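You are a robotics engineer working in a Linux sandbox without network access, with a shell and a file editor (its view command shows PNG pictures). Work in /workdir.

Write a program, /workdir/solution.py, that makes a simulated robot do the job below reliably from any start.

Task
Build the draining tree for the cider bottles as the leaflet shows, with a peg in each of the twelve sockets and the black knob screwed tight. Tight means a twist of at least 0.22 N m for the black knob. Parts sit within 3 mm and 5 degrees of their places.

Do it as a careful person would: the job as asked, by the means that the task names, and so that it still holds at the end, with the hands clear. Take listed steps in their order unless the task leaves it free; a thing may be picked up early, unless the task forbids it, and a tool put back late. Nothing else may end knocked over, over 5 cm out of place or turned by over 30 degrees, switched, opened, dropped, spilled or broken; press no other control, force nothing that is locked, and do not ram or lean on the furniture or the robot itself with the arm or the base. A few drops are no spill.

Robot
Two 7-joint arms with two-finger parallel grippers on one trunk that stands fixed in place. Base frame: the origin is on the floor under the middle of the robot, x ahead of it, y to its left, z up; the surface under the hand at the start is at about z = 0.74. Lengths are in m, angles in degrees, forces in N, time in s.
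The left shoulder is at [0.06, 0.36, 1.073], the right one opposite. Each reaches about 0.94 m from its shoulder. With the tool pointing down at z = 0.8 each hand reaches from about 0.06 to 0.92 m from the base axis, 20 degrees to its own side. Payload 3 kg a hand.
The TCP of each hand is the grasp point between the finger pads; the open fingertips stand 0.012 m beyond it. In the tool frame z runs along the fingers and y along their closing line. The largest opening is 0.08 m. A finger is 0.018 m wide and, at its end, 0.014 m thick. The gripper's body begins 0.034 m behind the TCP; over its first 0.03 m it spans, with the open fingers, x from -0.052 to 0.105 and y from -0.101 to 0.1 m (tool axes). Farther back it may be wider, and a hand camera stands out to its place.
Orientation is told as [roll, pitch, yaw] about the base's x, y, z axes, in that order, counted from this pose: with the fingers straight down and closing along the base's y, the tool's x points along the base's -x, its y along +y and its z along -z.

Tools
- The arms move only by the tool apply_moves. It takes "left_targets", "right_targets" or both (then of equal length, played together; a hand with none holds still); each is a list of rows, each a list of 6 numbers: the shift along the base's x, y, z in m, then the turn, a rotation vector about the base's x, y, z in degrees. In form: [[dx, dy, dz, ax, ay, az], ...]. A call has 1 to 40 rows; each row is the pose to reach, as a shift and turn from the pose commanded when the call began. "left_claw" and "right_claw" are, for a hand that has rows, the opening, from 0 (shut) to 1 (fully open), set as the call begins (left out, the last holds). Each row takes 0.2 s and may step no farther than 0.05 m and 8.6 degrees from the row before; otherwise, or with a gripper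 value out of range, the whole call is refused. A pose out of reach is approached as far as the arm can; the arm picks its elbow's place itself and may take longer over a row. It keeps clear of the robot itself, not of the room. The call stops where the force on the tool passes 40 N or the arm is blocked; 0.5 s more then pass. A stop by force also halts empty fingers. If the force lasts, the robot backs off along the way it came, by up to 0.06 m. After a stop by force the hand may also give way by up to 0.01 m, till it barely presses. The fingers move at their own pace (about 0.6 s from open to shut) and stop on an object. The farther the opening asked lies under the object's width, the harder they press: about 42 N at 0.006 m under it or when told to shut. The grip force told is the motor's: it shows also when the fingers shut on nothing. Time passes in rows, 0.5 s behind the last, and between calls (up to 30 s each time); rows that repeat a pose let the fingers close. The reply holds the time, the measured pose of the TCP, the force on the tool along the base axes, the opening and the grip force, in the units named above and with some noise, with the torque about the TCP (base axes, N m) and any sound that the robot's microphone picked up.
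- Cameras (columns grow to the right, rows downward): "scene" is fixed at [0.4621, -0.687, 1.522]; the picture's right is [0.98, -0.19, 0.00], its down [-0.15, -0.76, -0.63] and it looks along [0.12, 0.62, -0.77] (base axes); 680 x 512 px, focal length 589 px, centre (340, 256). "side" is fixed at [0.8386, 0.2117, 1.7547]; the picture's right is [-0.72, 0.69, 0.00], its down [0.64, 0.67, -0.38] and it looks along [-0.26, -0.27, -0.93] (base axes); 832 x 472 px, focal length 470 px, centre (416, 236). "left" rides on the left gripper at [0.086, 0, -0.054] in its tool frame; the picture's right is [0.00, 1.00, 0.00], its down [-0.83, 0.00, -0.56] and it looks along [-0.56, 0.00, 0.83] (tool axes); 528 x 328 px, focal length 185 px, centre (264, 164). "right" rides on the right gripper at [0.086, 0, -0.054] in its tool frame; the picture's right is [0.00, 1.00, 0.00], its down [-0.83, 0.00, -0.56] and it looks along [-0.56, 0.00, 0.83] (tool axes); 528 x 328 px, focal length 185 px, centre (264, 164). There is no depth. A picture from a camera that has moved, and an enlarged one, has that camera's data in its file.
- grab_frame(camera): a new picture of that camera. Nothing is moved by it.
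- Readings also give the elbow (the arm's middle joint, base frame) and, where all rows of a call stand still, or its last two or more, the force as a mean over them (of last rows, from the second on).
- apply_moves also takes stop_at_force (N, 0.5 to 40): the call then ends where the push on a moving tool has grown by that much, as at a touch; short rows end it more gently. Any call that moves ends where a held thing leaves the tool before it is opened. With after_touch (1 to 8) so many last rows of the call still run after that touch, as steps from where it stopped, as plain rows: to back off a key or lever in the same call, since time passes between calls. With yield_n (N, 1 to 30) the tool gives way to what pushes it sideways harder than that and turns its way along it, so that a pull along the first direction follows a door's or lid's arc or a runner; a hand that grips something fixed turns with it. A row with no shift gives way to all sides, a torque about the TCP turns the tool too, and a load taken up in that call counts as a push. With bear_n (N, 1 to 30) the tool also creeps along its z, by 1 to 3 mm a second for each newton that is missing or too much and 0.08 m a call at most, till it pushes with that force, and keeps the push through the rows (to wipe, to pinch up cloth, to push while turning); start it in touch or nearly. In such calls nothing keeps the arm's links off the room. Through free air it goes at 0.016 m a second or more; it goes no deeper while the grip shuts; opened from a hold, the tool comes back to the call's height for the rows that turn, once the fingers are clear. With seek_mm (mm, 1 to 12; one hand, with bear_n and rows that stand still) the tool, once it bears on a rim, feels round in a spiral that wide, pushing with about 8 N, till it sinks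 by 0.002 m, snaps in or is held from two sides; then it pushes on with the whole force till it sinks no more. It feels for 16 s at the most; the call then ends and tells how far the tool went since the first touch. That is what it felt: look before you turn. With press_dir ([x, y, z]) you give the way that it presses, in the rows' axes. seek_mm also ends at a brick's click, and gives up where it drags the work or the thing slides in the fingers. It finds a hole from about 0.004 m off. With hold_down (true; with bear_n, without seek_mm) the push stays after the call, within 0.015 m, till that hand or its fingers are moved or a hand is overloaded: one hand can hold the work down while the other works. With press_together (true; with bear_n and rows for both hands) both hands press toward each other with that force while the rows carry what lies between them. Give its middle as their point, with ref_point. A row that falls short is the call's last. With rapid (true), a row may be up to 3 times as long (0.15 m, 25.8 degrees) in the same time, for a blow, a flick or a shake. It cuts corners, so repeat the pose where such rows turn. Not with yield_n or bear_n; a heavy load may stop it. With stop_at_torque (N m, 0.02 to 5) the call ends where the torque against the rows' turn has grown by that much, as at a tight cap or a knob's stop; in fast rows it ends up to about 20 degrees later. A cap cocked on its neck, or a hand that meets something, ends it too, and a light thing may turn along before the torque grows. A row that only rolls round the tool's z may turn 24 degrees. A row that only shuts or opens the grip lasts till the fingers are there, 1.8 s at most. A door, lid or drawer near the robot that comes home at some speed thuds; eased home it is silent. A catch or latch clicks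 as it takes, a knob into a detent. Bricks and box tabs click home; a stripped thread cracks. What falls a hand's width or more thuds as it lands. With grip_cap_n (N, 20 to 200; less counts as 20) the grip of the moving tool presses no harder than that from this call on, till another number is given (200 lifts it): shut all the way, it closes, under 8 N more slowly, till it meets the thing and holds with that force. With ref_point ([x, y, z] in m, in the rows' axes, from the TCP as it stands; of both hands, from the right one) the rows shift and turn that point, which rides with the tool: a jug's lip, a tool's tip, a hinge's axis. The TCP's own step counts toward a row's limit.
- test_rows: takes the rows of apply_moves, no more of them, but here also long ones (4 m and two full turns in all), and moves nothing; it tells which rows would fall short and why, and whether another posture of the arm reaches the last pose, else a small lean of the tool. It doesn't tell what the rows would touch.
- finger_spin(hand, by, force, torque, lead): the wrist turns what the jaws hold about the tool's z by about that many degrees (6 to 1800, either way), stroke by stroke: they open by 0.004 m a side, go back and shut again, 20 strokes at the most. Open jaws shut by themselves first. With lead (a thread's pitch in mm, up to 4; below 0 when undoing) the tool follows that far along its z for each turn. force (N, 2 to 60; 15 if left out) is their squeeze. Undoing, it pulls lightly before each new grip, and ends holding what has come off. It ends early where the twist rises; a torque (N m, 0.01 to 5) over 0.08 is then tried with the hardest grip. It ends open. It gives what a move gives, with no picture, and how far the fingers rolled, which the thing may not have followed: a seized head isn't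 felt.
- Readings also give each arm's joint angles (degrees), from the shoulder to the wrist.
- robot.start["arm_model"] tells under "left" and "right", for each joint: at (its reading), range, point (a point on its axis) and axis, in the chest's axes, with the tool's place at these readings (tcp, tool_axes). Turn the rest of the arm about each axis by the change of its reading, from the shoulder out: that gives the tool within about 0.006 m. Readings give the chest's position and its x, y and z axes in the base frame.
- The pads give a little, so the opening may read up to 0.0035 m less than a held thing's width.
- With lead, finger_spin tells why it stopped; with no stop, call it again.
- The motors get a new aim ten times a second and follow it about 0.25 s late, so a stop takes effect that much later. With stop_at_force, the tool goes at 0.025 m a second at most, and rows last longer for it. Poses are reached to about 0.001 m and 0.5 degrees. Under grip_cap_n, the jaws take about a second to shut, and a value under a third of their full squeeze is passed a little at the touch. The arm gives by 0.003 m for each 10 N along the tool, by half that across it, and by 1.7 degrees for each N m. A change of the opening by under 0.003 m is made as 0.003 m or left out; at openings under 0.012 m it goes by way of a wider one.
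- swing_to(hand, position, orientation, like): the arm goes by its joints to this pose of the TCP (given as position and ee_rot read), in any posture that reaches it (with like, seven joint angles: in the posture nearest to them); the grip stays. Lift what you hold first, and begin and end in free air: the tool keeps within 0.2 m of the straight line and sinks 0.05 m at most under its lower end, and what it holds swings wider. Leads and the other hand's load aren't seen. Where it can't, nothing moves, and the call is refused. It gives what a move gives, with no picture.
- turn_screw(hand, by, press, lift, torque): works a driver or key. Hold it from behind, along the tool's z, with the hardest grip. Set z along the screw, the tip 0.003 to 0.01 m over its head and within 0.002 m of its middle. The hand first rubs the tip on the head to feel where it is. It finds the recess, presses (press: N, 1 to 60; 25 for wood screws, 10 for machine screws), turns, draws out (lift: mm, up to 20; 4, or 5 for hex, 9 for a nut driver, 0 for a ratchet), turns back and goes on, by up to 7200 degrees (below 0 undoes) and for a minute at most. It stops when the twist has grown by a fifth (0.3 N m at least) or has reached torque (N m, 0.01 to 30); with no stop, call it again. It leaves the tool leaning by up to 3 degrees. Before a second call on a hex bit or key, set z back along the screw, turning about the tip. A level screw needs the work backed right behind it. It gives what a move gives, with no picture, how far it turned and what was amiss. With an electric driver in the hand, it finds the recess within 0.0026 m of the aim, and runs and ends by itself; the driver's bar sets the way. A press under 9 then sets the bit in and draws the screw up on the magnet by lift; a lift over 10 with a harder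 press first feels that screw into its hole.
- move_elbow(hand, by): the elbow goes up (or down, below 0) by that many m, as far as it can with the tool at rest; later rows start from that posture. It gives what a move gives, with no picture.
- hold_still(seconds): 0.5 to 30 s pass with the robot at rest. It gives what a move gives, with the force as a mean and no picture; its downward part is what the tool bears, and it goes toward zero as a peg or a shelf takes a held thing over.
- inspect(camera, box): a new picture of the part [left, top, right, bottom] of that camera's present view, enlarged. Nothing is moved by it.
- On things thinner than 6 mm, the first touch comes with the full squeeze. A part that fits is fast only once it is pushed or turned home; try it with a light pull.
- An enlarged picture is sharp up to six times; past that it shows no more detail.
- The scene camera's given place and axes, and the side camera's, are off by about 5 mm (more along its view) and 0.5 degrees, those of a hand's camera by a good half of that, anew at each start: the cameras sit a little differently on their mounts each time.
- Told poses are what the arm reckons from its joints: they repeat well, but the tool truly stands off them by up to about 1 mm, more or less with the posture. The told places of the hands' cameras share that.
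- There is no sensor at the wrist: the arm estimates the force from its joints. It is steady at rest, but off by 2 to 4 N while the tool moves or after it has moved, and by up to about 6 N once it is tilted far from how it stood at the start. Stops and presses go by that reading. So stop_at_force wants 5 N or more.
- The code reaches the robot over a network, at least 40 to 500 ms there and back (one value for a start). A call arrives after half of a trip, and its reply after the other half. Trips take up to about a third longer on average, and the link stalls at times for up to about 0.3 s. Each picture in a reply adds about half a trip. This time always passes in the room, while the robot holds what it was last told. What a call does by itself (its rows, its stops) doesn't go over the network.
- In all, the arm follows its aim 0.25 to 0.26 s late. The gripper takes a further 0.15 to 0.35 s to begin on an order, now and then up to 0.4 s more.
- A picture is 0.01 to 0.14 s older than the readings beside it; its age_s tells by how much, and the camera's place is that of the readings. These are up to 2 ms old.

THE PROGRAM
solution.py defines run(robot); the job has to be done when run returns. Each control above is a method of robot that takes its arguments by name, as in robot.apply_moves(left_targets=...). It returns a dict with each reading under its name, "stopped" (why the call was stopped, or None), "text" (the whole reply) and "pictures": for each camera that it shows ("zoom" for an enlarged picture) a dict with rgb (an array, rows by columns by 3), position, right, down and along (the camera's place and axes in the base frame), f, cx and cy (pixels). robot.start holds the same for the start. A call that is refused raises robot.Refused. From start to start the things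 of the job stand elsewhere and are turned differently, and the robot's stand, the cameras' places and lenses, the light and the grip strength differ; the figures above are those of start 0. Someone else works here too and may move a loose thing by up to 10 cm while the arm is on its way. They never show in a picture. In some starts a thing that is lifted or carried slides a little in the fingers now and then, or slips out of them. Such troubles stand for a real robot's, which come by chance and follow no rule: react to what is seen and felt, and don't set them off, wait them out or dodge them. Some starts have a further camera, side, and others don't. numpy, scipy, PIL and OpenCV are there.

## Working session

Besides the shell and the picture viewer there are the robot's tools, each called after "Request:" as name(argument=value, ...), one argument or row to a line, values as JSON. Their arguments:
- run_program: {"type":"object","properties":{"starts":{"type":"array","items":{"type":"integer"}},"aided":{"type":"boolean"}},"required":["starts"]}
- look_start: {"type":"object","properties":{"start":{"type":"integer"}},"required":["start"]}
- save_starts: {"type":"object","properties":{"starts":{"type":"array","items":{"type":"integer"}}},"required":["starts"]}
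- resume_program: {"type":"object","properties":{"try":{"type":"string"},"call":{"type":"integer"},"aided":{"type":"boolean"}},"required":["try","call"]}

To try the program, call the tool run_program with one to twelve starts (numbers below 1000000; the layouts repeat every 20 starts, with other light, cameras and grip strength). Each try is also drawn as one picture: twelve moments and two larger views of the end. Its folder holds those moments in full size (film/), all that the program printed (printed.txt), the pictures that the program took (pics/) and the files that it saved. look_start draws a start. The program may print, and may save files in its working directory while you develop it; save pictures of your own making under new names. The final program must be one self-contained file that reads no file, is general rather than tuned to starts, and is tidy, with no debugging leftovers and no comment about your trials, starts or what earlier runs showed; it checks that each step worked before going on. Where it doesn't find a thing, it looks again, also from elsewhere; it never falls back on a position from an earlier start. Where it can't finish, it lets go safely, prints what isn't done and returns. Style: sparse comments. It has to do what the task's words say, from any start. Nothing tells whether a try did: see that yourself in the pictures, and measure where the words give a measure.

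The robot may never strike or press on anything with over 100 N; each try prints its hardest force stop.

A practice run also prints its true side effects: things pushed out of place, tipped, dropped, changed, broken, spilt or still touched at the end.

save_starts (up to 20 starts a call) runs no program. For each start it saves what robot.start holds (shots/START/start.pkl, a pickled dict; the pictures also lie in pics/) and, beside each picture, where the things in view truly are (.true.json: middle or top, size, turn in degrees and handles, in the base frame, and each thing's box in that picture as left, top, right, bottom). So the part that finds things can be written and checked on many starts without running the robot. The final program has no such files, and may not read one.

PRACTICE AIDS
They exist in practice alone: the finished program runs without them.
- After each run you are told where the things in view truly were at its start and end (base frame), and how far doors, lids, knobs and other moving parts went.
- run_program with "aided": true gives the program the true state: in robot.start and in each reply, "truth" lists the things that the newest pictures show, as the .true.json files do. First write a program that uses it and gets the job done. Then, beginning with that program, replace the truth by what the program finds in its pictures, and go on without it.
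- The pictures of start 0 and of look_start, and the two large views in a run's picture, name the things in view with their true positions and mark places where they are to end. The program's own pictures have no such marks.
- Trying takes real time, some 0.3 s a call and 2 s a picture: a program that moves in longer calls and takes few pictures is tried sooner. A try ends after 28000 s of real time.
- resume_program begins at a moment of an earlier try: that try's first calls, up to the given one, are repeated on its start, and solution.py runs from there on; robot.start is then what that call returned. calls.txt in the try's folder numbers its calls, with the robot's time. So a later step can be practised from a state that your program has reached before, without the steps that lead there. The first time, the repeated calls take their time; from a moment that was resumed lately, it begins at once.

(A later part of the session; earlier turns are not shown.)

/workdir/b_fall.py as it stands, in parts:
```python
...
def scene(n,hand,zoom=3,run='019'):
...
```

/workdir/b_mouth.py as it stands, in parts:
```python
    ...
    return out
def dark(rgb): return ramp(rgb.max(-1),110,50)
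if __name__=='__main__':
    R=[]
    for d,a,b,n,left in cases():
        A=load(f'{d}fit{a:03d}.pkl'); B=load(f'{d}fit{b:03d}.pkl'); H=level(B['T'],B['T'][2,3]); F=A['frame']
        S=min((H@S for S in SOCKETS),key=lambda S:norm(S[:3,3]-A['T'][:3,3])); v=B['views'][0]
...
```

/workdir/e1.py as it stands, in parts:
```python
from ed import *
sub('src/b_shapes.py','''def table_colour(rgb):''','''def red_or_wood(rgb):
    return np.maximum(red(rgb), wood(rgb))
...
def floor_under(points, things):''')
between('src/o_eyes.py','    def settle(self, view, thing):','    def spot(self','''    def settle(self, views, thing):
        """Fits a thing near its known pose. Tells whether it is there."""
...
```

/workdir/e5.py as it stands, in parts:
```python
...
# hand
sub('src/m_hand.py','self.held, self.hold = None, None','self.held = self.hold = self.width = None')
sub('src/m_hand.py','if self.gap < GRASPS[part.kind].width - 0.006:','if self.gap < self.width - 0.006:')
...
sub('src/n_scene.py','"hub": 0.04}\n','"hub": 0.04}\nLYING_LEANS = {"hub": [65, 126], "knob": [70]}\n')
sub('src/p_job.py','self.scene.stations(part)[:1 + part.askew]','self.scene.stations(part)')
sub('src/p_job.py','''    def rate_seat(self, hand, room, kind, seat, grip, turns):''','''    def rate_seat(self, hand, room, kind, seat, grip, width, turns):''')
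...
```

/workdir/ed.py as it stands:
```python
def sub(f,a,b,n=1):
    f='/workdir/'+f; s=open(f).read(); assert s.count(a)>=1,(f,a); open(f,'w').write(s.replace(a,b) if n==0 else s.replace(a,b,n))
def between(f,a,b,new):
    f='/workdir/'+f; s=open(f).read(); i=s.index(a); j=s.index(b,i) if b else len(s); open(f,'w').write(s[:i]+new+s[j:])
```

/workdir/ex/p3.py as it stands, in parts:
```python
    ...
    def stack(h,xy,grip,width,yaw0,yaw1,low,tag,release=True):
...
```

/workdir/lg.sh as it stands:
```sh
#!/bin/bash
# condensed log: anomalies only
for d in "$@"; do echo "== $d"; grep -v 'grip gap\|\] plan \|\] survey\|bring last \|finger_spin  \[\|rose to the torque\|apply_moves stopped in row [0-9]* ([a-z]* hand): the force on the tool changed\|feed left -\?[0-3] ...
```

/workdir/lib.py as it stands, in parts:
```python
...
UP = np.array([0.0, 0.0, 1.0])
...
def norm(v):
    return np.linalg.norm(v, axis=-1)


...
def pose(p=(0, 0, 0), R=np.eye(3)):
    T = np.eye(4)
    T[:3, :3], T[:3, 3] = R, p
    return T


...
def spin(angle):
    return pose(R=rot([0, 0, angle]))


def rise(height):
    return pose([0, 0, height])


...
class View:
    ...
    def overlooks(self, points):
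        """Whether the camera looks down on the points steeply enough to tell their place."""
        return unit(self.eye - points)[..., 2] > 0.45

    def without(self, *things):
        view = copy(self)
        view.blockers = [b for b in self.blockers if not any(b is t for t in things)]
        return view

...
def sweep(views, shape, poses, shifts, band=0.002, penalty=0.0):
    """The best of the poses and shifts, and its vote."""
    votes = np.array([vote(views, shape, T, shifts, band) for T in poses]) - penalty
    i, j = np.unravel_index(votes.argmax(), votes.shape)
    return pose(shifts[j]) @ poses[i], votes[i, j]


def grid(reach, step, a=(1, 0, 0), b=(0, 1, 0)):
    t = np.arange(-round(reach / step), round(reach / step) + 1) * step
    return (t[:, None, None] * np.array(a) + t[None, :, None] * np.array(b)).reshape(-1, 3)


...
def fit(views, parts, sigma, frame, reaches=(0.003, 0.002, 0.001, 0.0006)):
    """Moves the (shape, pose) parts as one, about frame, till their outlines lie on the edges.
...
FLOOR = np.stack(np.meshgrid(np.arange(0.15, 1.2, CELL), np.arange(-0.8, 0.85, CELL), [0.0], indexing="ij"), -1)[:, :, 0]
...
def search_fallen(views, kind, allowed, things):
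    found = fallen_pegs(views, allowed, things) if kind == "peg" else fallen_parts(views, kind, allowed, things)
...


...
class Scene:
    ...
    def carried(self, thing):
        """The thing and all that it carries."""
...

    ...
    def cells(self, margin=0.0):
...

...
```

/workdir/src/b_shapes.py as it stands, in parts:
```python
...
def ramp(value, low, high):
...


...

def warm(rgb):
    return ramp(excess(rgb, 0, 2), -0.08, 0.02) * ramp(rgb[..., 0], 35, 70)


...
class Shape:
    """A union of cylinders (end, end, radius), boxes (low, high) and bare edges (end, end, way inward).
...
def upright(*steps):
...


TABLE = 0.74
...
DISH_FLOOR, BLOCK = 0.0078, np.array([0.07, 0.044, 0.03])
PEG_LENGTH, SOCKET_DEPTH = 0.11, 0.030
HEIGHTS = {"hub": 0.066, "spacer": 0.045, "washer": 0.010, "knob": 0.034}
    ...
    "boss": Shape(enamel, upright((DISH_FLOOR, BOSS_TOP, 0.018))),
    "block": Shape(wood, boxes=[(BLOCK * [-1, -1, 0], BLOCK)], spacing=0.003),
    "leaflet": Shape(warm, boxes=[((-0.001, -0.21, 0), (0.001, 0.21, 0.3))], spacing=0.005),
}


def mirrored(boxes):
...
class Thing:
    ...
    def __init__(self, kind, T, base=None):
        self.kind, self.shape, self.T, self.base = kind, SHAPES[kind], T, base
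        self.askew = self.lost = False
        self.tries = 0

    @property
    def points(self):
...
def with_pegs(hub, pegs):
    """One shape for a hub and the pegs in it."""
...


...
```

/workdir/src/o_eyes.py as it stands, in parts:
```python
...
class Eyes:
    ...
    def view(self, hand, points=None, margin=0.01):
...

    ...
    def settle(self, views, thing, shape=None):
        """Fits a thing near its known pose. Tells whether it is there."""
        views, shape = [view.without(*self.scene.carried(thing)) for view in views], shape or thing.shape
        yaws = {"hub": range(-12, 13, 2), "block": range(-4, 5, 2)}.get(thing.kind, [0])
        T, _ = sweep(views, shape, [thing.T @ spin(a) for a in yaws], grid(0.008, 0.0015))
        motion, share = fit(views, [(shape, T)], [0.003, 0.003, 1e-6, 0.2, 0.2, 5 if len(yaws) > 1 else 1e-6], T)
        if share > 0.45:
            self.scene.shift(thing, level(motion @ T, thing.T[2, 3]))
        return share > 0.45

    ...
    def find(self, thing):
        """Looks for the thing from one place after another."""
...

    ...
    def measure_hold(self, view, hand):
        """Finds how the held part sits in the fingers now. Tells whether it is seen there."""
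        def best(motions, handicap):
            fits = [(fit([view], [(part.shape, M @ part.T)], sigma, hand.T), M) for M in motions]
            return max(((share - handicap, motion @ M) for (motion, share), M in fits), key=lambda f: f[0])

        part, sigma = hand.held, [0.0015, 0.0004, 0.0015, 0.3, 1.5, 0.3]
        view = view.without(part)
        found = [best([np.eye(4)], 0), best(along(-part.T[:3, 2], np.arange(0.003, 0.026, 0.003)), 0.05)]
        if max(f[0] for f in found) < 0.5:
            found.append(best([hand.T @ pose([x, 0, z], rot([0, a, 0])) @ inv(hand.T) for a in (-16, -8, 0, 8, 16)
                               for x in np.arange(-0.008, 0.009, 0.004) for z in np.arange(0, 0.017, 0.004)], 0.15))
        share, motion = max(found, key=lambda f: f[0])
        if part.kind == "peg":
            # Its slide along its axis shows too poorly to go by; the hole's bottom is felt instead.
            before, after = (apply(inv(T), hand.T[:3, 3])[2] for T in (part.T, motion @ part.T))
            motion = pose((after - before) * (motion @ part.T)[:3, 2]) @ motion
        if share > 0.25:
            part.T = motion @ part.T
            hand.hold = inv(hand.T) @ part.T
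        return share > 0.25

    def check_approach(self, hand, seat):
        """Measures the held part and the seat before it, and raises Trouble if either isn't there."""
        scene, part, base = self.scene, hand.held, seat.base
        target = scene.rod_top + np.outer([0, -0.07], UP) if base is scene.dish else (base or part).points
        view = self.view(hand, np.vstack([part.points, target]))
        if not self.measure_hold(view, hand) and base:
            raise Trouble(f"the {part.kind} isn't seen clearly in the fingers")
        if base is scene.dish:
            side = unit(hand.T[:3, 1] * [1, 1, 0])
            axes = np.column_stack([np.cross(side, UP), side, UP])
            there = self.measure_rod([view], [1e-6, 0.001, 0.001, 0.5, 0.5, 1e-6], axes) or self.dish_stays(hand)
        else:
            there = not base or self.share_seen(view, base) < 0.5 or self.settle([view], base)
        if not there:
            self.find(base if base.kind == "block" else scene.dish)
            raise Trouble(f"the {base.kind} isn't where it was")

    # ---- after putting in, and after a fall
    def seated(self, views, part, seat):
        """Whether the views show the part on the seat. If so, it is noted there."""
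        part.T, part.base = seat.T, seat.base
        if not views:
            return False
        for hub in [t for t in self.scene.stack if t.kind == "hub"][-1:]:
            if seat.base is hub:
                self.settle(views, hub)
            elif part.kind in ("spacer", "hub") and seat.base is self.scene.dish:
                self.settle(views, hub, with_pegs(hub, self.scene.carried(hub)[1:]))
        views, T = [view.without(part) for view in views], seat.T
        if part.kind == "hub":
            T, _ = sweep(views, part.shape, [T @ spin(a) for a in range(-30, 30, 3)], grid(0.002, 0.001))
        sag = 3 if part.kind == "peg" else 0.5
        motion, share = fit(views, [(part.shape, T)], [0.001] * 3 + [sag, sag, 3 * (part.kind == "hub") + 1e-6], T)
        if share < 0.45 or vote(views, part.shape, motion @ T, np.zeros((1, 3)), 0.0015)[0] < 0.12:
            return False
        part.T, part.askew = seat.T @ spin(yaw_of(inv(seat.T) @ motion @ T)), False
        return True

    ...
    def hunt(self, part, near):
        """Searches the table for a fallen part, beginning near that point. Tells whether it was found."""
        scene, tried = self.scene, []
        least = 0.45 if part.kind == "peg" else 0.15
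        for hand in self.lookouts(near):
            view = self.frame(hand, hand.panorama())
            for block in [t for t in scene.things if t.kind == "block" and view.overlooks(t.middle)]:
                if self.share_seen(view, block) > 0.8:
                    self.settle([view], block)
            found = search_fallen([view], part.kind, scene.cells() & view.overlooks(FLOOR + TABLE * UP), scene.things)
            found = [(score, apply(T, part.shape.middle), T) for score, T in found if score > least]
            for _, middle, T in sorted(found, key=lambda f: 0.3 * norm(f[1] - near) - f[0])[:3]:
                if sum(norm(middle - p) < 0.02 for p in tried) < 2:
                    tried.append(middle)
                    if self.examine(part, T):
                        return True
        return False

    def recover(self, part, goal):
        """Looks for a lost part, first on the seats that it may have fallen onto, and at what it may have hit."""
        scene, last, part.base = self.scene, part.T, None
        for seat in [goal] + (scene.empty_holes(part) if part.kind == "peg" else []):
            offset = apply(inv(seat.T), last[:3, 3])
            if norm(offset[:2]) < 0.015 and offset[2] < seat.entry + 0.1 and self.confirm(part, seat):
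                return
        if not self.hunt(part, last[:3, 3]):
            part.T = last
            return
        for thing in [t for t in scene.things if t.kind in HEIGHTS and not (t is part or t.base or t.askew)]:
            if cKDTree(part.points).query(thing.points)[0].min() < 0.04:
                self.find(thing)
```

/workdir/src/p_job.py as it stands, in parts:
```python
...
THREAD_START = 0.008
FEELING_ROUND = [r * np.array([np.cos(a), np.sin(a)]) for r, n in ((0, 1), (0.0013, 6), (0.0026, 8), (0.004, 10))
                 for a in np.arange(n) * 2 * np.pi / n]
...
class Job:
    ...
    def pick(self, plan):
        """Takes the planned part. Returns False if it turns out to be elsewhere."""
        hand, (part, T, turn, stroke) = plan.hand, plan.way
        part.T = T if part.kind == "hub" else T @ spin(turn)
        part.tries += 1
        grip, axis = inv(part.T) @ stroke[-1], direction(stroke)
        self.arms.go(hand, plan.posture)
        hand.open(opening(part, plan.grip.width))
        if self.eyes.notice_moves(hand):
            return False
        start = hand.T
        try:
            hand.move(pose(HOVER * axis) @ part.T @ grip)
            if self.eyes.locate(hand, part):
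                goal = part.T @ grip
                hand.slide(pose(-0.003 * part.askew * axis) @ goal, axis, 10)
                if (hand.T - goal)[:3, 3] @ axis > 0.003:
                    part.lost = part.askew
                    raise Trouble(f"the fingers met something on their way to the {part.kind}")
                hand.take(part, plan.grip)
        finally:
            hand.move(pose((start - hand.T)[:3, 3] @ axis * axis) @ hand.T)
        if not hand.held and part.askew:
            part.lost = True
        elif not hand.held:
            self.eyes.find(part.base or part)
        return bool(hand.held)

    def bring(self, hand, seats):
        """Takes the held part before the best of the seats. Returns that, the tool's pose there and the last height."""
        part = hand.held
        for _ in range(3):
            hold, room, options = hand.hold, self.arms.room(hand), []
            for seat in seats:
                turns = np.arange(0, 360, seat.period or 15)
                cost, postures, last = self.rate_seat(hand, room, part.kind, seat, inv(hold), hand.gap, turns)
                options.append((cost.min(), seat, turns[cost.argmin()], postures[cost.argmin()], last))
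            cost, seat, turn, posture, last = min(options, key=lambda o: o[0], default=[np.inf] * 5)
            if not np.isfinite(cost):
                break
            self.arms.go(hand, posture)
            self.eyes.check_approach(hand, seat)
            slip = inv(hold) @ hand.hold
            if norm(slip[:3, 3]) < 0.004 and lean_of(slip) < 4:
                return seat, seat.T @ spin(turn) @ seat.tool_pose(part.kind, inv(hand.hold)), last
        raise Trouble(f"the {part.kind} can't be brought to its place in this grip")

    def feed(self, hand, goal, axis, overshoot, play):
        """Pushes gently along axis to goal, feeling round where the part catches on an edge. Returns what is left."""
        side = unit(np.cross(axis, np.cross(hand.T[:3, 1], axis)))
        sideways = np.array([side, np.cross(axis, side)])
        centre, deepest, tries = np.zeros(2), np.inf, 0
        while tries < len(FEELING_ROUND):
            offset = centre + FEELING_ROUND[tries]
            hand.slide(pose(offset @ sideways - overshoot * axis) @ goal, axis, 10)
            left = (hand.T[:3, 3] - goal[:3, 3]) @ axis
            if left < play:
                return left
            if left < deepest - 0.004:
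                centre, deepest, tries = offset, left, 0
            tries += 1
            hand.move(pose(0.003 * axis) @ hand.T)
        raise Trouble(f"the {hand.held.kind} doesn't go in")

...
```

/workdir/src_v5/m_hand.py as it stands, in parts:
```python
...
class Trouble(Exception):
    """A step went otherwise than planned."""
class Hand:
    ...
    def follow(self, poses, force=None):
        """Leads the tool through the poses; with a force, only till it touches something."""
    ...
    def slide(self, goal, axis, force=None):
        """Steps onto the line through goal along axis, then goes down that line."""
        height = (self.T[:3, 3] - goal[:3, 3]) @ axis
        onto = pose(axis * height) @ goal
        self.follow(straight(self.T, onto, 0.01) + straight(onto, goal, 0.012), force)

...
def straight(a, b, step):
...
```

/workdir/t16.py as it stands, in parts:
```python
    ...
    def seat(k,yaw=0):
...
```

View /workdir/v1.png

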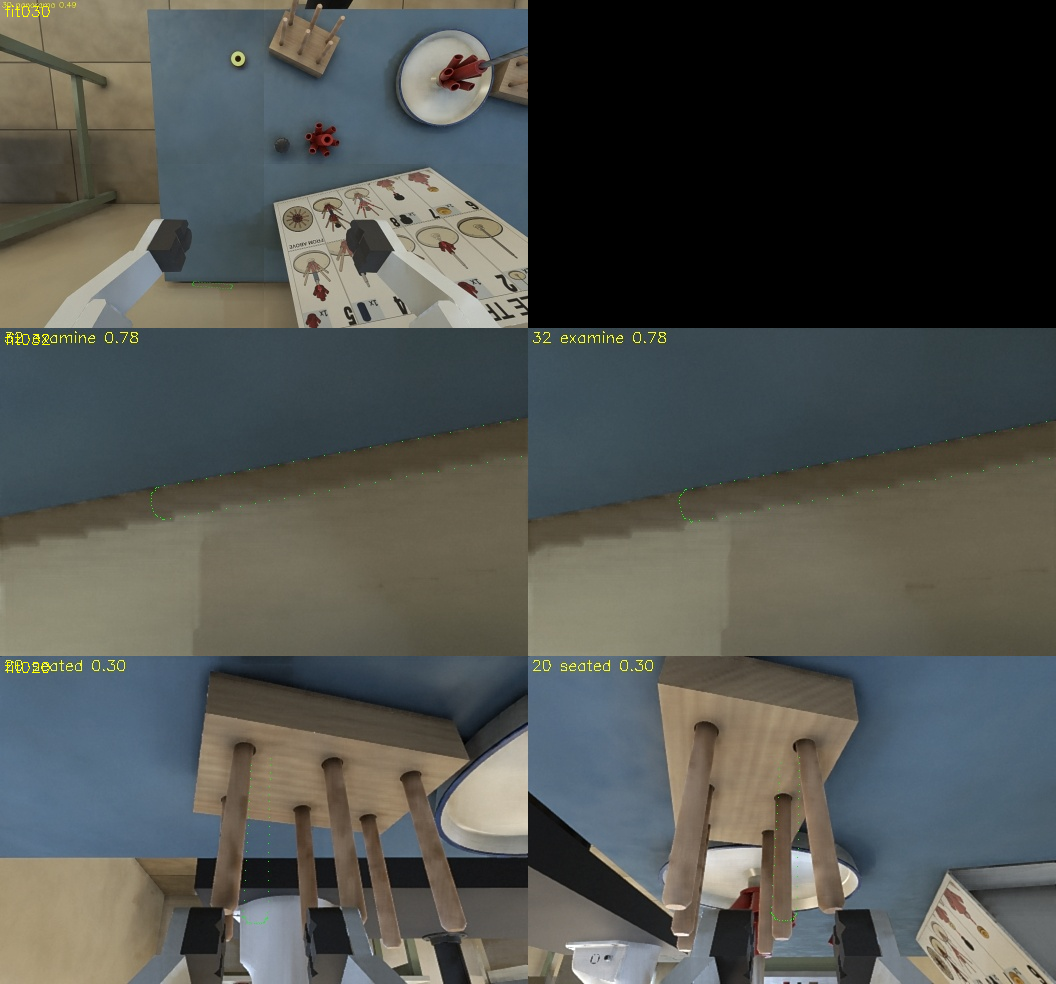

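```bash
cd /workdir && W=150 ./lg.sh runs/030_start57 runs/030_start62 | grep -v 'thread\|real'; grep -a 'SLID\|MOVED' runs/030_*/log.txt | cut -c6-120; grep -aB2 'slipped out' runs/0[23]*/log.txt | grep -a 'grip gap\|slipped\|left the tool' | grep -av '02[12-47]_' | cut -c6-170 | sed 's/stopped in row//; s/the held thing left the tool; the commanded//' | tail -24
```

```text
== runs/030_start57
[57|35] left apply_moves stopped in row 4 (left hand): the held thing left the tool; the commanded p p[346.7 198.6 882. ] gap 0.0
[60|36] pick: TROUBLE the hub has slipped out of the fingers
[72|47] search hub 1 cpu 3.6 0.91[343 196 773]L0 0.78[343 196 773]L180 0.52[337 193 780]L25 0.48[339 193 780]L25
[90|53] search hub 2 cpu 6.1 0.91[345 196 773]L0 0.51[349 193 773]L0 0.45[342 193 780]L25 0.45[348 203 773]L0
[90|53] recover hub found L0 at[346.5 196.6 773. ] cpu 12.7
[138|70] fit#21 seated hub share 0.00 d[ 0. -0. -0.] r[ 0. 0. -0.] at[620.1 52.8 770. ] L0
[289|160] REFUSED swing_to it found no way there; nothing moved q [ 11.3 -20.9 2.5 143.4 86. 8.5 78.3] to [ 44.9 16.7 -8.4 126.2 135. -3.8 98.3]
[416|236] fit#65 measure_rod rod share 0.49 d[ 0.2 -0.5 -0. ] r[-0. -0. 0.] at[622.1 54.2 740. ] L0
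[715|318] fit#84 seated peg share 0.48 d[0.3 0.1 0.1] r[0.7 1.3 0. ] at[630.8 72.1 890.5] L36
== runs/030_start62
[66|43] fit#15 seated hub share 0.00 d[0. 0. 0.] r[0. 0. 0.] at[683.3 -9.5 770. ] L0
[110|69] fit#21 seated peg share 0.48 d[ 0.4 -0.1 -0.1] r[-0.2 0.9 -0. ] at[700.7 -1.5 779.3] L36
[131|81] right swing_to stopped (right hand): the held thing left the tool; the commanded pose is n ['heard: thud, thud'] p[ 793.9 -181.4 1099.9] gap 
[135|82] bring: TROUBLE the peg has slipped out of the fingers
[137|88] search peg 1 cpu 0.9 0.37[692 230 776]L92 0.36[ 842 -106 745]L90 0.36[396 284 763]L111 0.36[385 296 752]L80
[137|88] fit#25 panorama peg share 0.37 d[0. 0. 0.] r[ 0. -0. 0.] at[643. 205.5 778.2] L92
[144|95] search peg 1 cpu 1.1 0.97[ 834 -130 745]L90 0.43[393 599 762]L113 0.40[841 668 746]L93 0.31[ 496 -308 778]L81
[160|102] search peg 2 cpu 0.9 0.92[ 832 -131 746]L88 0.28[ 823 -198 747]L92 0.25[879 -88 745]L90 0.24[870 -79 745]L90
[160|102] recover peg found L90 at[ 834.1 -126.3 744.9] cpu 5.5
[187|118] fit#34 seated peg share 0.42 d[0.5 0.1 0.1] r[-0.3 0.3 -0. ] at[699.7 -19.4 779.5] L35
[268|177] feed left 11.4 F[-3.2, 0.2, 5.5] cpu 0.0
[305|209] fit#58 settle spacer share 0.08 d[-1.2 0.4 -0. ] r[-0. -0. -0.] at[647.2 151.3 740. ] L0
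[309|213] find spacer cpu 0.4
[309|213] pick again cpu 0.6
[700|365] fit#96 seated peg share 0.43 d[ 0.2 0.3 -0.1] r[-2. -0.2 0. ] at[678.4 11.2 890.4] L35
025_start3/log.txt:[68|39] bring: TROUBLE the hub has slipped out of the fingers
025_start3/log.txt:[410|227] bring: TROUBLE the washer has slipped out of the fingers
025_start5/log.txt:[378|224] bring: TROUBLE the knob has slipped out of the fingers
025_start6/log.txt:[318|220] bring: TROUBLE the knob has slipped out of the fingers
025_start7/log.txt:[66|39] bring: TROUBLE the hub has slipped out of the fingers
025_start7/log.txt-[264|155]   grip gap 0.0092
025_start7/log.txt:[273|160] bring: TROUBLE the peg has slipped out of the fingers
025_start9/log.txt:[55|39] bring: TROUBLE the hub has slipped out of the fingers
025_start9/log.txt-[344|232]   grip gap 0.0325
025_start9/log.txt-[345|233]   left apply_moves  6 (left hand):  p ['heard: thud'] p[607.4 -76.3 889.1] gap 
025_start9/log.txt:[348|234] pick: TROUBLE the washer has slipped out of the fingers
025_start9/log.txt:[422|282] bring: TROUBLE the knob has slipped out of the fingers
026_start53/log.txt-[249|172]   grip gap 0.0252
026_start53/log.txt-[250|173]   left apply_moves  4 (left hand):  p  p[619.9 452.9 853.9] gap 0.0
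026_start53/log.txt:[252|174] pick: TROUBLE the spacer has slipped out of the fingers
030_start57/log.txt-[56|34]   grip gap 0.0246
030_start57/log.txt-[57|35]   left apply_moves  4 (left hand):  p  p[346.7 198.6 882. ] gap 0.0
030_start57/log.txt:[60|36] pick: TROUBLE the hub has slipped out of the fingers
030_start59/log.txt-[371|224]   grip gap 0.025
030_start59/log.txt-[373|225]   left apply_moves  5 (left hand):  p  p[668.  485.7 889.2] gap 0.0
030_start59/log.txt:[376|226] pick: TROUBLE the spacer has slipped out of the fingers
030_start62/log.txt-[126|78]   grip gap 0.0092
030_start62/log.txt-[131|81]   right swing_to stopped (right hand):  pose is n ['heard: thud, thud'] p[ 793.9 -181.4 1099.
030_start62/log.txt:[135|82] bring: TROUBLE the peg has slipped out of the fingers
```

```bash
cd /workdir && python3 - <<'EOF'
from ed import *
# block with its top edges, socket mouth
sub('src/b_shapes.py','''    "block": Shape(wood, boxes=[(BLOCK * [-1, -1, 0], BLOCK)], spacing=0.003),
''','''    "block": Shape(wood, boxes=[(BLOCK * [-1, -1, 0], BLOCK)], spacing=0.003,
                   edges=[(a, b, (a + b) * [-1, -1, 0]) for a, b in zip(BLOCK_TOP, np.roll(BLOCK_TOP, 1, 0))]),
''')
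sub('src/b_shapes.py','''PEG_LENGTH, SOCKET_DEPTH =''','''BLOCK_TOP = BLOCK * [[1, 1, 1], [-1, 1, 1], [-1, -1, 1], [1, -1, 1]]
PEG_LENGTH, SOCKET_DEPTH =''')
sub('src/b_shapes.py','''    "leaflet": Shape(warm, boxes=[((-0.001, -0.21, 0), (0.001, 0.21, 0.3))], spacing=0.005),
}
''','''    "leaflet": Shape(warm, boxes=[((-0.001, -0.21, 0), (0.001, 0.21, 0.3))], spacing=0.005),
}
MOUTH = Shape(dark, upright((-0.0001, 0, 0.0062)), spacing=0.0007)
''')
sub('src/b_shapes.py','''def warm(rgb):''','''def dark(rgb):
    return ramp(rgb.max(-1), 110, 50)


def warm(rgb):''')
sub('src/o_eyes.py','''        T, _ = sweep(views, shape, [thing.T @ spin(a) for a in yaws], grid(0.008, 0.0015))
''','''        shifts = grid(0.008, 0.0015)
        T, _ = sweep(views, shape, [thing.T @ spin(a) for a in yaws], shifts, penalty=5 * norm(shifts))
''')
sub('src/o_eyes.py','''        """Measures the held part and the seat before it, and raises Trouble if either isn't there."""''','''        """Measures the held part and the seat before it. Returns the seat's pose."""''')
sub('src/o_eyes.py','''            self.find(base if base.kind == "block" else scene.dish)
            raise Trouble(f"the {base.kind} isn't where it was")
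''','''            self.find(base.bottom)
            raise Trouble(f"the {base.kind} isn't where it was")
        if base and part.kind == "peg":
            mouth = seat.T @ rise(seat.entry)
            motion, share = fit([view.without(base)], [(MOUTH, mouth)], [0.0015, 0.0015] + [1e-6] * 4, mouth)
            if share > 0.65:
                return motion @ seat.T
        return seat.T
''')
sub('src/b_shapes.py','''        self.tries = 0

''','''        self.tries, self.dismissed = 0, []

    @property
    def bottom(self):
        """The thing that stands on the table and carries this one."""
        return self.base.bottom if self.base else self

''')
sub('src/p_job.py','''            self.eyes.check_approach(hand, seat)
''','''            T = self.eyes.check_approach(hand, seat)
''')
sub('src/p_job.py','return seat, seat.T @ spin(turn) @ seat.tool_pose','return seat, T @ spin(turn) @ seat.tool_pose')
sub('src/p_job.py','self.eyes.find(part.base or part)','self.eyes.find(part.bottom)')
# probing
between('src/p_job.py','FEELING_ROUND = [','Plan = ','''
# Steps along the tool's x and y in which a part feels for its way. A peg takes few: pushed on a rim, it turns in the grip.
RINGS = [r * np.array([np.cos(a), np.sin(a)]) for r, n in ((0, 1), (0.0013, 6), (0.0026, 8), (0.004, 10))
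         for a in np.arange(n) * 2 * np.pi / n]
CROSS = 0.0022 * np.array([(0, 0), (-1, 0), (1, 0), (0, 1), (0, -1)])

''')
sub('src/p_job.py','''        sideways = np.array([side, np.cross(axis, side)])
        centre, deepest, tries = np.zeros(2), np.inf, 0
        while tries < len(FEELING_ROUND):
            offset = centre + FEELING_ROUND[tries]
''','''        sideways, steps = np.array([np.cross(axis, side), side]), CROSS if hand.held.kind == "peg" else RINGS
        centre, deepest, tries = np.zeros(2), np.inf, 0
        while tries < len(steps):
            offset = centre + steps[tries]
''')
sub('src/m_hand.py','''        self.follow(straight(self.T, onto, 0.01) + straight(onto, goal, 0.012), force)''','''        self.follow(straight(self.T, onto, 0.01) + straight(onto, goal, max(0.003, abs(height) / 32)), force)''')
# recovery
sub('src/o_eyes.py','''        for hub in [t for t in self.scene.stack if t.kind == "hub"][-1:]:
            if seat.base is hub:
                self.settle(views, hub)
            elif part.kind in ("spacer", "hub") and seat.base is self.scene.dish:
                self.settle(views, hub, with_pegs(hub, self.scene.carried(hub)[1:]))
''','''        if part.kind == "peg":
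            self.settle(views, seat.base)
        elif part.kind in ("spacer", "hub") and seat.base:
            for hub in self.scene.stack[:1]:
                self.settle(views, hub, with_pegs(hub, self.scene.carried(hub)[1:]))
''')
sub('src/o_eyes.py','''        scene, tried = self.scene, []
        least = 0.45 if part.kind == "peg" else 0.15
''','''        scene, tried = self.scene, list(part.dismissed)
        least = 0.45 if part.kind == "peg" else 0.15
''')
sub('src/o_eyes.py','''            found = search_fallen([view], part.kind, scene.cells() & view.overlooks(FLOOR + TABLE * UP), scene.things)
''','''            cells = scene.cells(0.018) & view.overlooks(FLOOR + TABLE * UP)
            found = search_fallen([view], part.kind, cells, scene.things)
''')
sub('src/o_eyes.py','''        scene, last, part.base = self.scene, part.T, None
''','''        if part.base:
            self.find(part.bottom)
        scene, last, part.base = self.scene, part.T, None
''')
EOF
cat t16.py; sed -n 1,30p t15.py
```

```text
from feas import *
import collections,time
def scenario(seed,kind,lean,where):
    rng=np.random.default_rng(seed); job=layout(int(rng.integers(10))); S=job.scene; goal=None
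    def seat(k,yaw=0):
        h=BOSS_TOP+sum(HEIGHTS[t.kind] for t in S.stack); return Seat(S.dish,rise(h)@spin(yaw-yaw_of(S.dish.T)),ROD_TOP-h,0.018,60*(k=='hub'))
    tier=rng.integers(2); n=int(rng.integers(6)); order=[0,5,1,4,2,3]
    for k in ['hub','peg','spacer','hub2','washer','knob','peg2']:
        if k==kind+('2' if tier and kind in('hub','peg') else ''):
            if kind=='peg': fill(job,hub,order[:n]); goal=sock(hub,order[n])
            else: goal=seat(kind,30*(k=='hub'))
            break
        if k=='peg': fill(job,hub,range(6))
        else:
            t=put(job,k.rstrip('2'),30*(k=='hub'))
            if k[:3]=='hub': hub=t
    part=S.loose(kind)[0]; part.base=None; others=[t for t in S.things if t is not part]; tree=cKDTree(np.vstack([t.points for t in others]))
    for _ in range(20000):
        r=rng.uniform(0.02,0.08) if where=='dish' else rng.uniform(0.12,0.33); a=rng.uniform(0,6.3); p=S.dish.T[:3,3]+[r*np.cos(a),r*np.sin(a),0.0078*(where=='dish')]
        part.T=pose(p)@spin(rng.uniform(0,360))@lying(kind,lean,30); P=part.points
        if p[0]>S.bounds[0][0]+0.05 and p[0]<0.88 and (P[:,2]-part.shape.balls[:,3]-floor_under(P,others)).min()>-0.0005 and (tree.query(P)[0]-part.shape.balls[:,3]).min()>0.003 and (where!='dish' or norm((P-S.dish.T[:3,3])[P[:,2]<0.772,:2]).min()>0.02):
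            part.askew=True; return job,part,goal
    return None,None,None
if __name__=='__main__':
  for spec in sys.argv[2:]:
    kind,lean,where=spec.split(':'); C=collections.Counter(); bad=[]; t=time.time()
    for seed in range(int(sys.argv[1])):
        job,part,goal=scenario(seed,kind,float(lean),where)
        if not job: continue
        i,p=first(job,part,goal)
        if not p: bad.append(seed)
        elif p.cost>12: i=f'{i}!'
        C[i]+=1
    print(spec,dict(C),bad,f'{time.time()-t:.0f}s',flush=True)
from feas import *
import glob,time
for f in sorted(sum([glob.glob(a) for a in sys.argv[1:]],[])):
    job,part,goal=load(f); t=time.time(); i,p=first(job,part,goal)
    print(f[5:],part.kind,f'L{lean_of(part.T):.0f}',(part.middle*1000).round(),'r',round(norm((part.middle-job.scene.dish.T[:3,3])[:2])*1000),i,show(p),f'{time.time()-t:.0f}s',flush=True)
```

```bash
cd /workdir && ls && wc -l src/* && cat mk.sh && cat src/p_job.py
```

```text
__pycache__
b_block.py
b_fall.py
b_fall2.py
b_fall3.py
b_hold.py
b_hold2.py
b_hold3.py
b_hold4.py
b_hold5.py
b_hold6.py
b_hold7.py
b_mouth.py
b_seat.py
bench.py
block.pkl
crop.py
dbg.py
e1.py
e2.py
e3.py
e4.py
e5.py
ed.py
ex
exp_drop.py
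feas.py
hold3.pkl
hold6.pkl
knobfit.py
lay
lg.sh
lib.py
list.txt
m0.out
m1.out
mk
mk.sh
mock.py
mont.py
mouth.pkl
pics
rect.py
rt.py
runs
seat.pkl
sh.py
shots
solution.py
src
src_v1
src_v2
src_v3
src_v4
src_v5
start0
t1.py
t10.py
t11.py
t12.py
t13.py
t14.py
t15.py
t16.out
t16.py
t17.py
t18.py
t19.py
t2.py
t20.py
t21.py
t22.py
t23.py
t24.py
t25.py
t26.py
t27.py
t28.py
t3.py
t4.py
t5.py
t6.py
t7.py
t8.py
t9.py
v
v1.png
v1.py
v2.png
   79 src/a_math.py
  264 src/b_shapes.py
  256 src/c_vision.py
  116 src/d_fallen.py
   75 src/k_kin.py
  238 src/l_plan.py
  148 src/m_hand.py
  156 src/n_scene.py
  314 src/o_eyes.py
  280 src/p_job.py
  110 src/z_debug.py
   26 src/z_drop.txt
 2062 total
#!/bin/bash
# mk.sh [final | drop SEED MAX 'dict of chances']
cd /workdir; cat src/[a-y]_*.py > lib.py; cp lib.py solution.py
if [ "$1" != final ]; then cat src/z_debug.py >> solution.py; fi
if [ "$1" = drop ]; then cat src/z_drop.txt >> solution.py; echo "_SEED, _MAX = $2, $3; _P.update($4)" >> solution.py; fi
python3 -m py_compile solution.py


# ---------------------------------------------------------------- the job

KNOB_TORQUE = 0.45
THREAD_START = 0.008

# Steps along the tool's x and y in which a part feels for its way. A peg takes few: pushed on a rim, it turns in the grip.
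RINGS = [r * np.array([np.cos(a), np.sin(a)]) for r, n in ((0, 1), (0.0013, 6), (0.0026, 8), (0.004, 10))
         for a in np.arange(n) * 2 * np.pi / n]
CROSS = 0.0022 * np.array([(0, 0), (-1, 0), (1, 0), (0, 1), (0, -1)])

Plan = namedtuple("Plan", "cost hand grip way posture")


class Job:
    def __init__(self, robot):
        self.scene = Scene()
        self.arms = Arms(robot, self.scene)
        self.eyes = Eyes(self.arms, self.scene)
        self.hands = self.arms.hands

    # ---- choosing a hand and a grip

    def rate_seat(self, hand, room, kind, seat, grip, width, turns):
        """Costs and postures for bringing a part to its seat, and how far above it the part is let go."""
        gap, grip = width + CLEARANCE, seat.tool_pose(kind, grip)
        on_rod = seat.base is self.scene.dish
        last = lowest_on_rod(self.scene.rod, seat.T, grip, gap) if on_rod else 0.0
        cost, postures = rate_strokes(hand.chain, hand.q, room, place_strokes(seat.T, grip, turns, seat.entry, last), gap)
        if on_rod and kind == "knob" and lean_of(grip) < 168:
            cost[:] = np.inf
        return cost + 15 * last + 10 * (last > 0.075), postures, last

    def rate_takes(self, hand, room, ways, width):
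        """Costs and postures for the ways to take a part."""
        strokes, first = np.array([way.stroke for way in ways]), ways[0].part
        cost, postures = rate_strokes(hand.chain, hand.q, room, strokes, opening(first, width))
        others = Room([t for t in self.scene.things if t is not first]) if first.askew else None
        for k in np.flatnonzero(np.isfinite(cost)):
            part, T, _, stroke = ways[k]
            cost[k] += 0.5 * part.tries - 0.1 * sum(t.base is part.base for t in self.scene.loose(part.kind))
            if part.askew:
                hold = inv(stroke[-1]) @ T
                load = part.balls_at(squared(hold) if part.kind == "peg" else hold)[::2]
                cost[k] += 1000 * max(-0.001 - others.load_space(stroke, load).min(), 0)
                cost[k] += 1 - direction(stroke)[2] + 5 * (1 + stroke[0, 2, 2] + abs(stroke[0, 2, 1]))
        return cost, postures

    def plan(self, choices, seats):
        """The hand, grip and way that are best for picking up and then reaching one of the seats, or None."""
        best, rooms = Plan(np.inf, *[None] * 4), {hand: self.arms.room(hand) for hand in self.hands}
        for grip, ways in choices:
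            for hand, room in rooms.items():
                if not ways or grip.cost >= best.cost:
                    continue
                cost, postures = self.rate_takes(hand, room, ways, grip.width)
                cost += grip.cost + 0.3 * hand.parked
                if seats and cost.min() < best.cost:
                    kind, period = ways[0].part.kind, seats[0].period or 15
                    place = np.min([self.rate_seat(hand, room, kind, s, grip.T, grip.width, TURNS)[0] for s in seats], 0)
                    cost += [place[np.abs(wrap(TURNS - way.turn, period)) < 7.6].min() for way in ways]
                k = cost.argmin()
                if cost[k] < best.cost:
                    best = Plan(cost[k], hand, grip, ways[k], postures[k])
        return best if best.hand else None

    def options(self, parts, goal):
        """Choices of grips and the seats for them, the most wanted first: the goal, else a place for a better grip."""
        scene = self.scene
        fallen = sorted((p for p in parts if p.askew), key=lambda p: p.tries)
        groups = [[p] for p in fallen]
        groups.insert(sum(p.tries < 4 for p in fallen), [p for p in parts if not p.askew])
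        for group in filter(None, groups):
            yield proper_choices(group, scene.rod_top), [goal]
            for part in [p for p in group if not p.base]:
                for seats in filter(None, scene.stations(part)):
                    yield proper_choices([part], scene.rod_top), seats
                yield pinch_choices(part, scene.rod_top, scene.things), []
                part.tries += 4

    # ---- picking up and putting in

    def pick(self, plan):
        """Takes the planned part. Returns False if it turns out to be elsewhere."""
        hand, (part, T, turn, stroke) = plan.hand, plan.way
        part.T = T if part.kind == "hub" else T @ spin(turn)
        part.tries += 1
        grip, axis = inv(part.T) @ stroke[-1], direction(stroke)
        self.arms.go(hand, plan.posture)
        hand.open(opening(part, plan.grip.width))
        if self.eyes.notice_moves(hand):
            return False
        start = hand.T
        try:
            hand.move(pose(HOVER * axis) @ part.T @ grip)
            if self.eyes.locate(hand, part):
                goal = part.T @ grip
                hand.slide(pose(-0.003 * part.askew * axis) @ goal, axis, 10)
                if (hand.T - goal)[:3, 3] @ axis > 0.003:
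                    part.lost = part.askew
                    raise Trouble(f"the fingers met something on their way to the {part.kind}")
                hand.take(part, plan.grip)
        finally:
            hand.move(pose((start - hand.T)[:3, 3] @ axis * axis) @ hand.T)
        if not hand.held and part.askew:
            part.lost = True
        elif not hand.held:
            self.eyes.find(part.bottom)
        return bool(hand.held)

    def bring(self, hand, seats):
        """Takes the held part before the best of the seats. Returns that, the tool's pose there and the last height."""
        part = hand.held
        for _ in range(3):
            hold, room, options = hand.hold, self.arms.room(hand), []
            for seat in seats:
                turns = np.arange(0, 360, seat.period or 15)
                cost, postures, last = self.rate_seat(hand, room, part.kind, seat, inv(hold), hand.gap, turns)
                options.append((cost.min(), seat, turns[cost.argmin()], postures[cost.argmin()], last))
            cost, seat, turn, posture, last = min(options, key=lambda o: o[0], default=[np.inf] * 5)
            if not np.isfinite(cost):
                break
            self.arms.go(hand, posture)
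            T = self.eyes.check_approach(hand, seat)
            slip = inv(hold) @ hand.hold
            if norm(slip[:3, 3]) < 0.004 and lean_of(slip) < 4:
                return seat, T @ spin(turn) @ seat.tool_pose(part.kind, inv(hand.hold)), last
        raise Trouble(f"the {part.kind} can't be brought to its place in this grip")

    def feed(self, hand, goal, axis, overshoot, play):
        """Pushes gently along axis to goal, feeling round where the part catches on an edge. Returns what is left."""
        side = unit(np.cross(axis, np.cross(hand.T[:3, 1], axis)))
        sideways, steps = np.array([np.cross(axis, side), side]), CROSS if hand.held.kind == "peg" else RINGS
        centre, deepest, tries = np.zeros(2), np.inf, 0
        while tries < len(steps):
            offset = centre + steps[tries]
            hand.slide(pose(offset @ sideways - overshoot * axis) @ goal, axis, 10)
            left = (hand.T[:3, 3] - goal[:3, 3]) @ axis
            if left < play:
                return left
            if left < deepest - 0.004:
                centre, deepest, tries = offset, left, 0
            tries += 1
            hand.move(pose(0.003 * axis) @ hand.T)
        raise Trouble(f"the {hand.held.kind} doesn't go in")

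    def tighten(self, hand, seat):
        """Screws the knob down, with the tool on the rod's axis."""
        offset = inv(seat.T) @ hand.T
        if norm(offset[:2, 3]) > 0.0015 or lean_of(offset) < 178:
            hand.release()
            hand.move(pose(seat.T[:3, 3] + (THREAD_START + GRASPS["knob"].height) * UP, tool(yaw_of(hand.T) + 180, 0)))
        for _ in range(6):
            reply = hand.call("finger_spin", hand=hand.name, by=1800, force=15, torque=KNOB_TORQUE, lead=1.25)
            if "torque" in (reply["stopped"] or ""):
                return
        raise Trouble("the knob doesn't come tight")

    def place(self, hand, seats):
        """Puts the held part on one of the seats and makes sure that it is there."""
        part = hand.held
        seat, home, last = self.bring(hand, seats)
        axis, screwed = seat.T[:3, 2], part.kind == "knob" and seat.base is self.scene.dish
        near = seat.entry + (0.018 if part.kind == "peg" else 0.004)
        try:
            hand.move(pose((near + 0.007) * axis) @ home)
            hand.slide(pose(near * axis) @ home, axis)
            goal = pose((THREAD_START if screwed else last) * axis) @ home
            if self.feed(hand, goal, axis, 0.011 if screwed or last < 0.001 else 0, seat.play) < -0.009 and seat.base:
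                raise Trouble(f"the {part.kind} has missed its place")
            part.lost = True
            if screwed:
                hand.held = None
                self.tighten(hand, seat)
            hand.release()
        finally:
            hand.move(pose((seat.entry + LEAD) * axis) @ home)
        if not seat.lean:
            self.eyes.confirm(part, seat if seat.base else Seat(None, level(part.T, TABLE), 0, 0), hand)

    def set_down(self, hand):
        """Frees the hand, putting what it holds somewhere on the table."""
        for seats in self.scene.stations(hand.held, hand.taken_at):
            try:
                return self.place(hand, seats)
            except Trouble:
                if not hand.held:
                    return

    def advance(self, kind, goal):
        """Does the next thing that is needed to get a part onto the goal."""
        scene = self.scene
        for hand in self.hands:
            if hand.held:
                self.set_down(hand)
        if goal.base is scene.dish and not scene.rod_measured:
            self.eyes.locate_rod()
        parts = [p for p in scene.loose(kind) if not p.lost]
        for part in scene.loose(kind):
            if part.lost and (part.tries < 4 or not parts):
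                self.eyes.recover(part, goal)
                part.tries += 4 * part.lost
                return
        for choices, seats in self.options(parts, goal):
            plan = self.plan(choices, seats)
            if plan:
                return self.pick(plan) and seats and self.place(plan.hand, seats)
        raise Trouble(f"no hand can take a {kind}")

    def install(self, kind, goal, slack=180):
        """Keeps at it till a part sits on the goal, turned to within slack, and returns that part."""
        wanted = self.scene.loose(kind)
        for hand in self.hands:
            hand.chain.shunned.clear()
        for _ in range(20):
            try:
                self.advance(kind, goal)
            except Trouble as trouble:
                print(f"{trouble}; trying again")
                self.scene.rod_measured = False
                self.arms.shun()
            for part in [p for p in wanted if p.base is goal.base]:
                if abs(wrap(yaw_of(inv(goal.T) @ part.T), 60)) < slack:
                    return part
                part.base, part.askew = None, True
            if min(part.tries for part in wanted) >= 12:
                break
        raise Trouble(f"no {kind} could be put in")

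    # ---- the leaflet's steps

    def thread(self, kind, yaw=0, slack=180):
        height = BOSS_TOP + sum(HEIGHTS[t.kind] for t in self.scene.stack)
        entry = ROD_TOP - height
        seat = Seat(self.scene.dish, rise(height) @ spin(yaw), entry, 0.018 if entry > 0.05 else 0.003, 60 * (kind == "hub"))
        self.scene.stack.append(self.install(kind, seat, slack))

    def lower_hub(self):
        """No socket is to point straight away from the robot, where the arms reach least."""
        self.thread("hub", 30 - yaw_of(self.scene.dish.T), 12)

    def upper_hub(self):
        """Its sockets go between those of the lower hub."""
        self.thread("hub", yaw_of(inv(self.scene.dish.T) @ self.scene.stack[0].T) + 30, 3)

    def add_pegs(self):
        hub = [t for t in self.scene.stack if t.kind == "hub"][-1]
        for socket in sorted(SOCKETS, key=lambda S: -(hub.T @ S)[0, 3]):
            self.install("peg", Seat(hub, socket @ rise(-SOCKET_DEPTH), SOCKET_DEPTH, 0.024))

    def withdraw(self):
        for hand in self.hands:
            if hand.held:
                self.set_down(hand)
        for hand in sorted(self.hands, key=lambda h: h.parked):
            if self.scene.things and not hand.parked:
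                self.arms.travel(hand, hand.parking)


def run(robot):
    job = Job(robot)
    steps = [("finding the parts", job.eyes.survey),
             ("the lower hub", job.lower_hub),
             ("the lower pegs", job.add_pegs),
             ("the spacer", lambda: job.thread("spacer")),
             ("the upper hub", job.upper_hub),
             ("the washer", lambda: job.thread("washer")),
             ("the knob", lambda: job.thread("knob")),
             ("the upper pegs", job.add_pegs)]
    try:
        while steps:
            steps[0][1]()
            steps.pop(0)
    except (Trouble, robot.Refused) as trouble:
        print(f"Stopped: {trouble}. Not done: {', '.join(name for name, _ in steps)}.")
    try:
        job.withdraw()
    except (Trouble, robot.Refused) as trouble:
        print(f"The hands couldn't be taken clear: {trouble}.")
```

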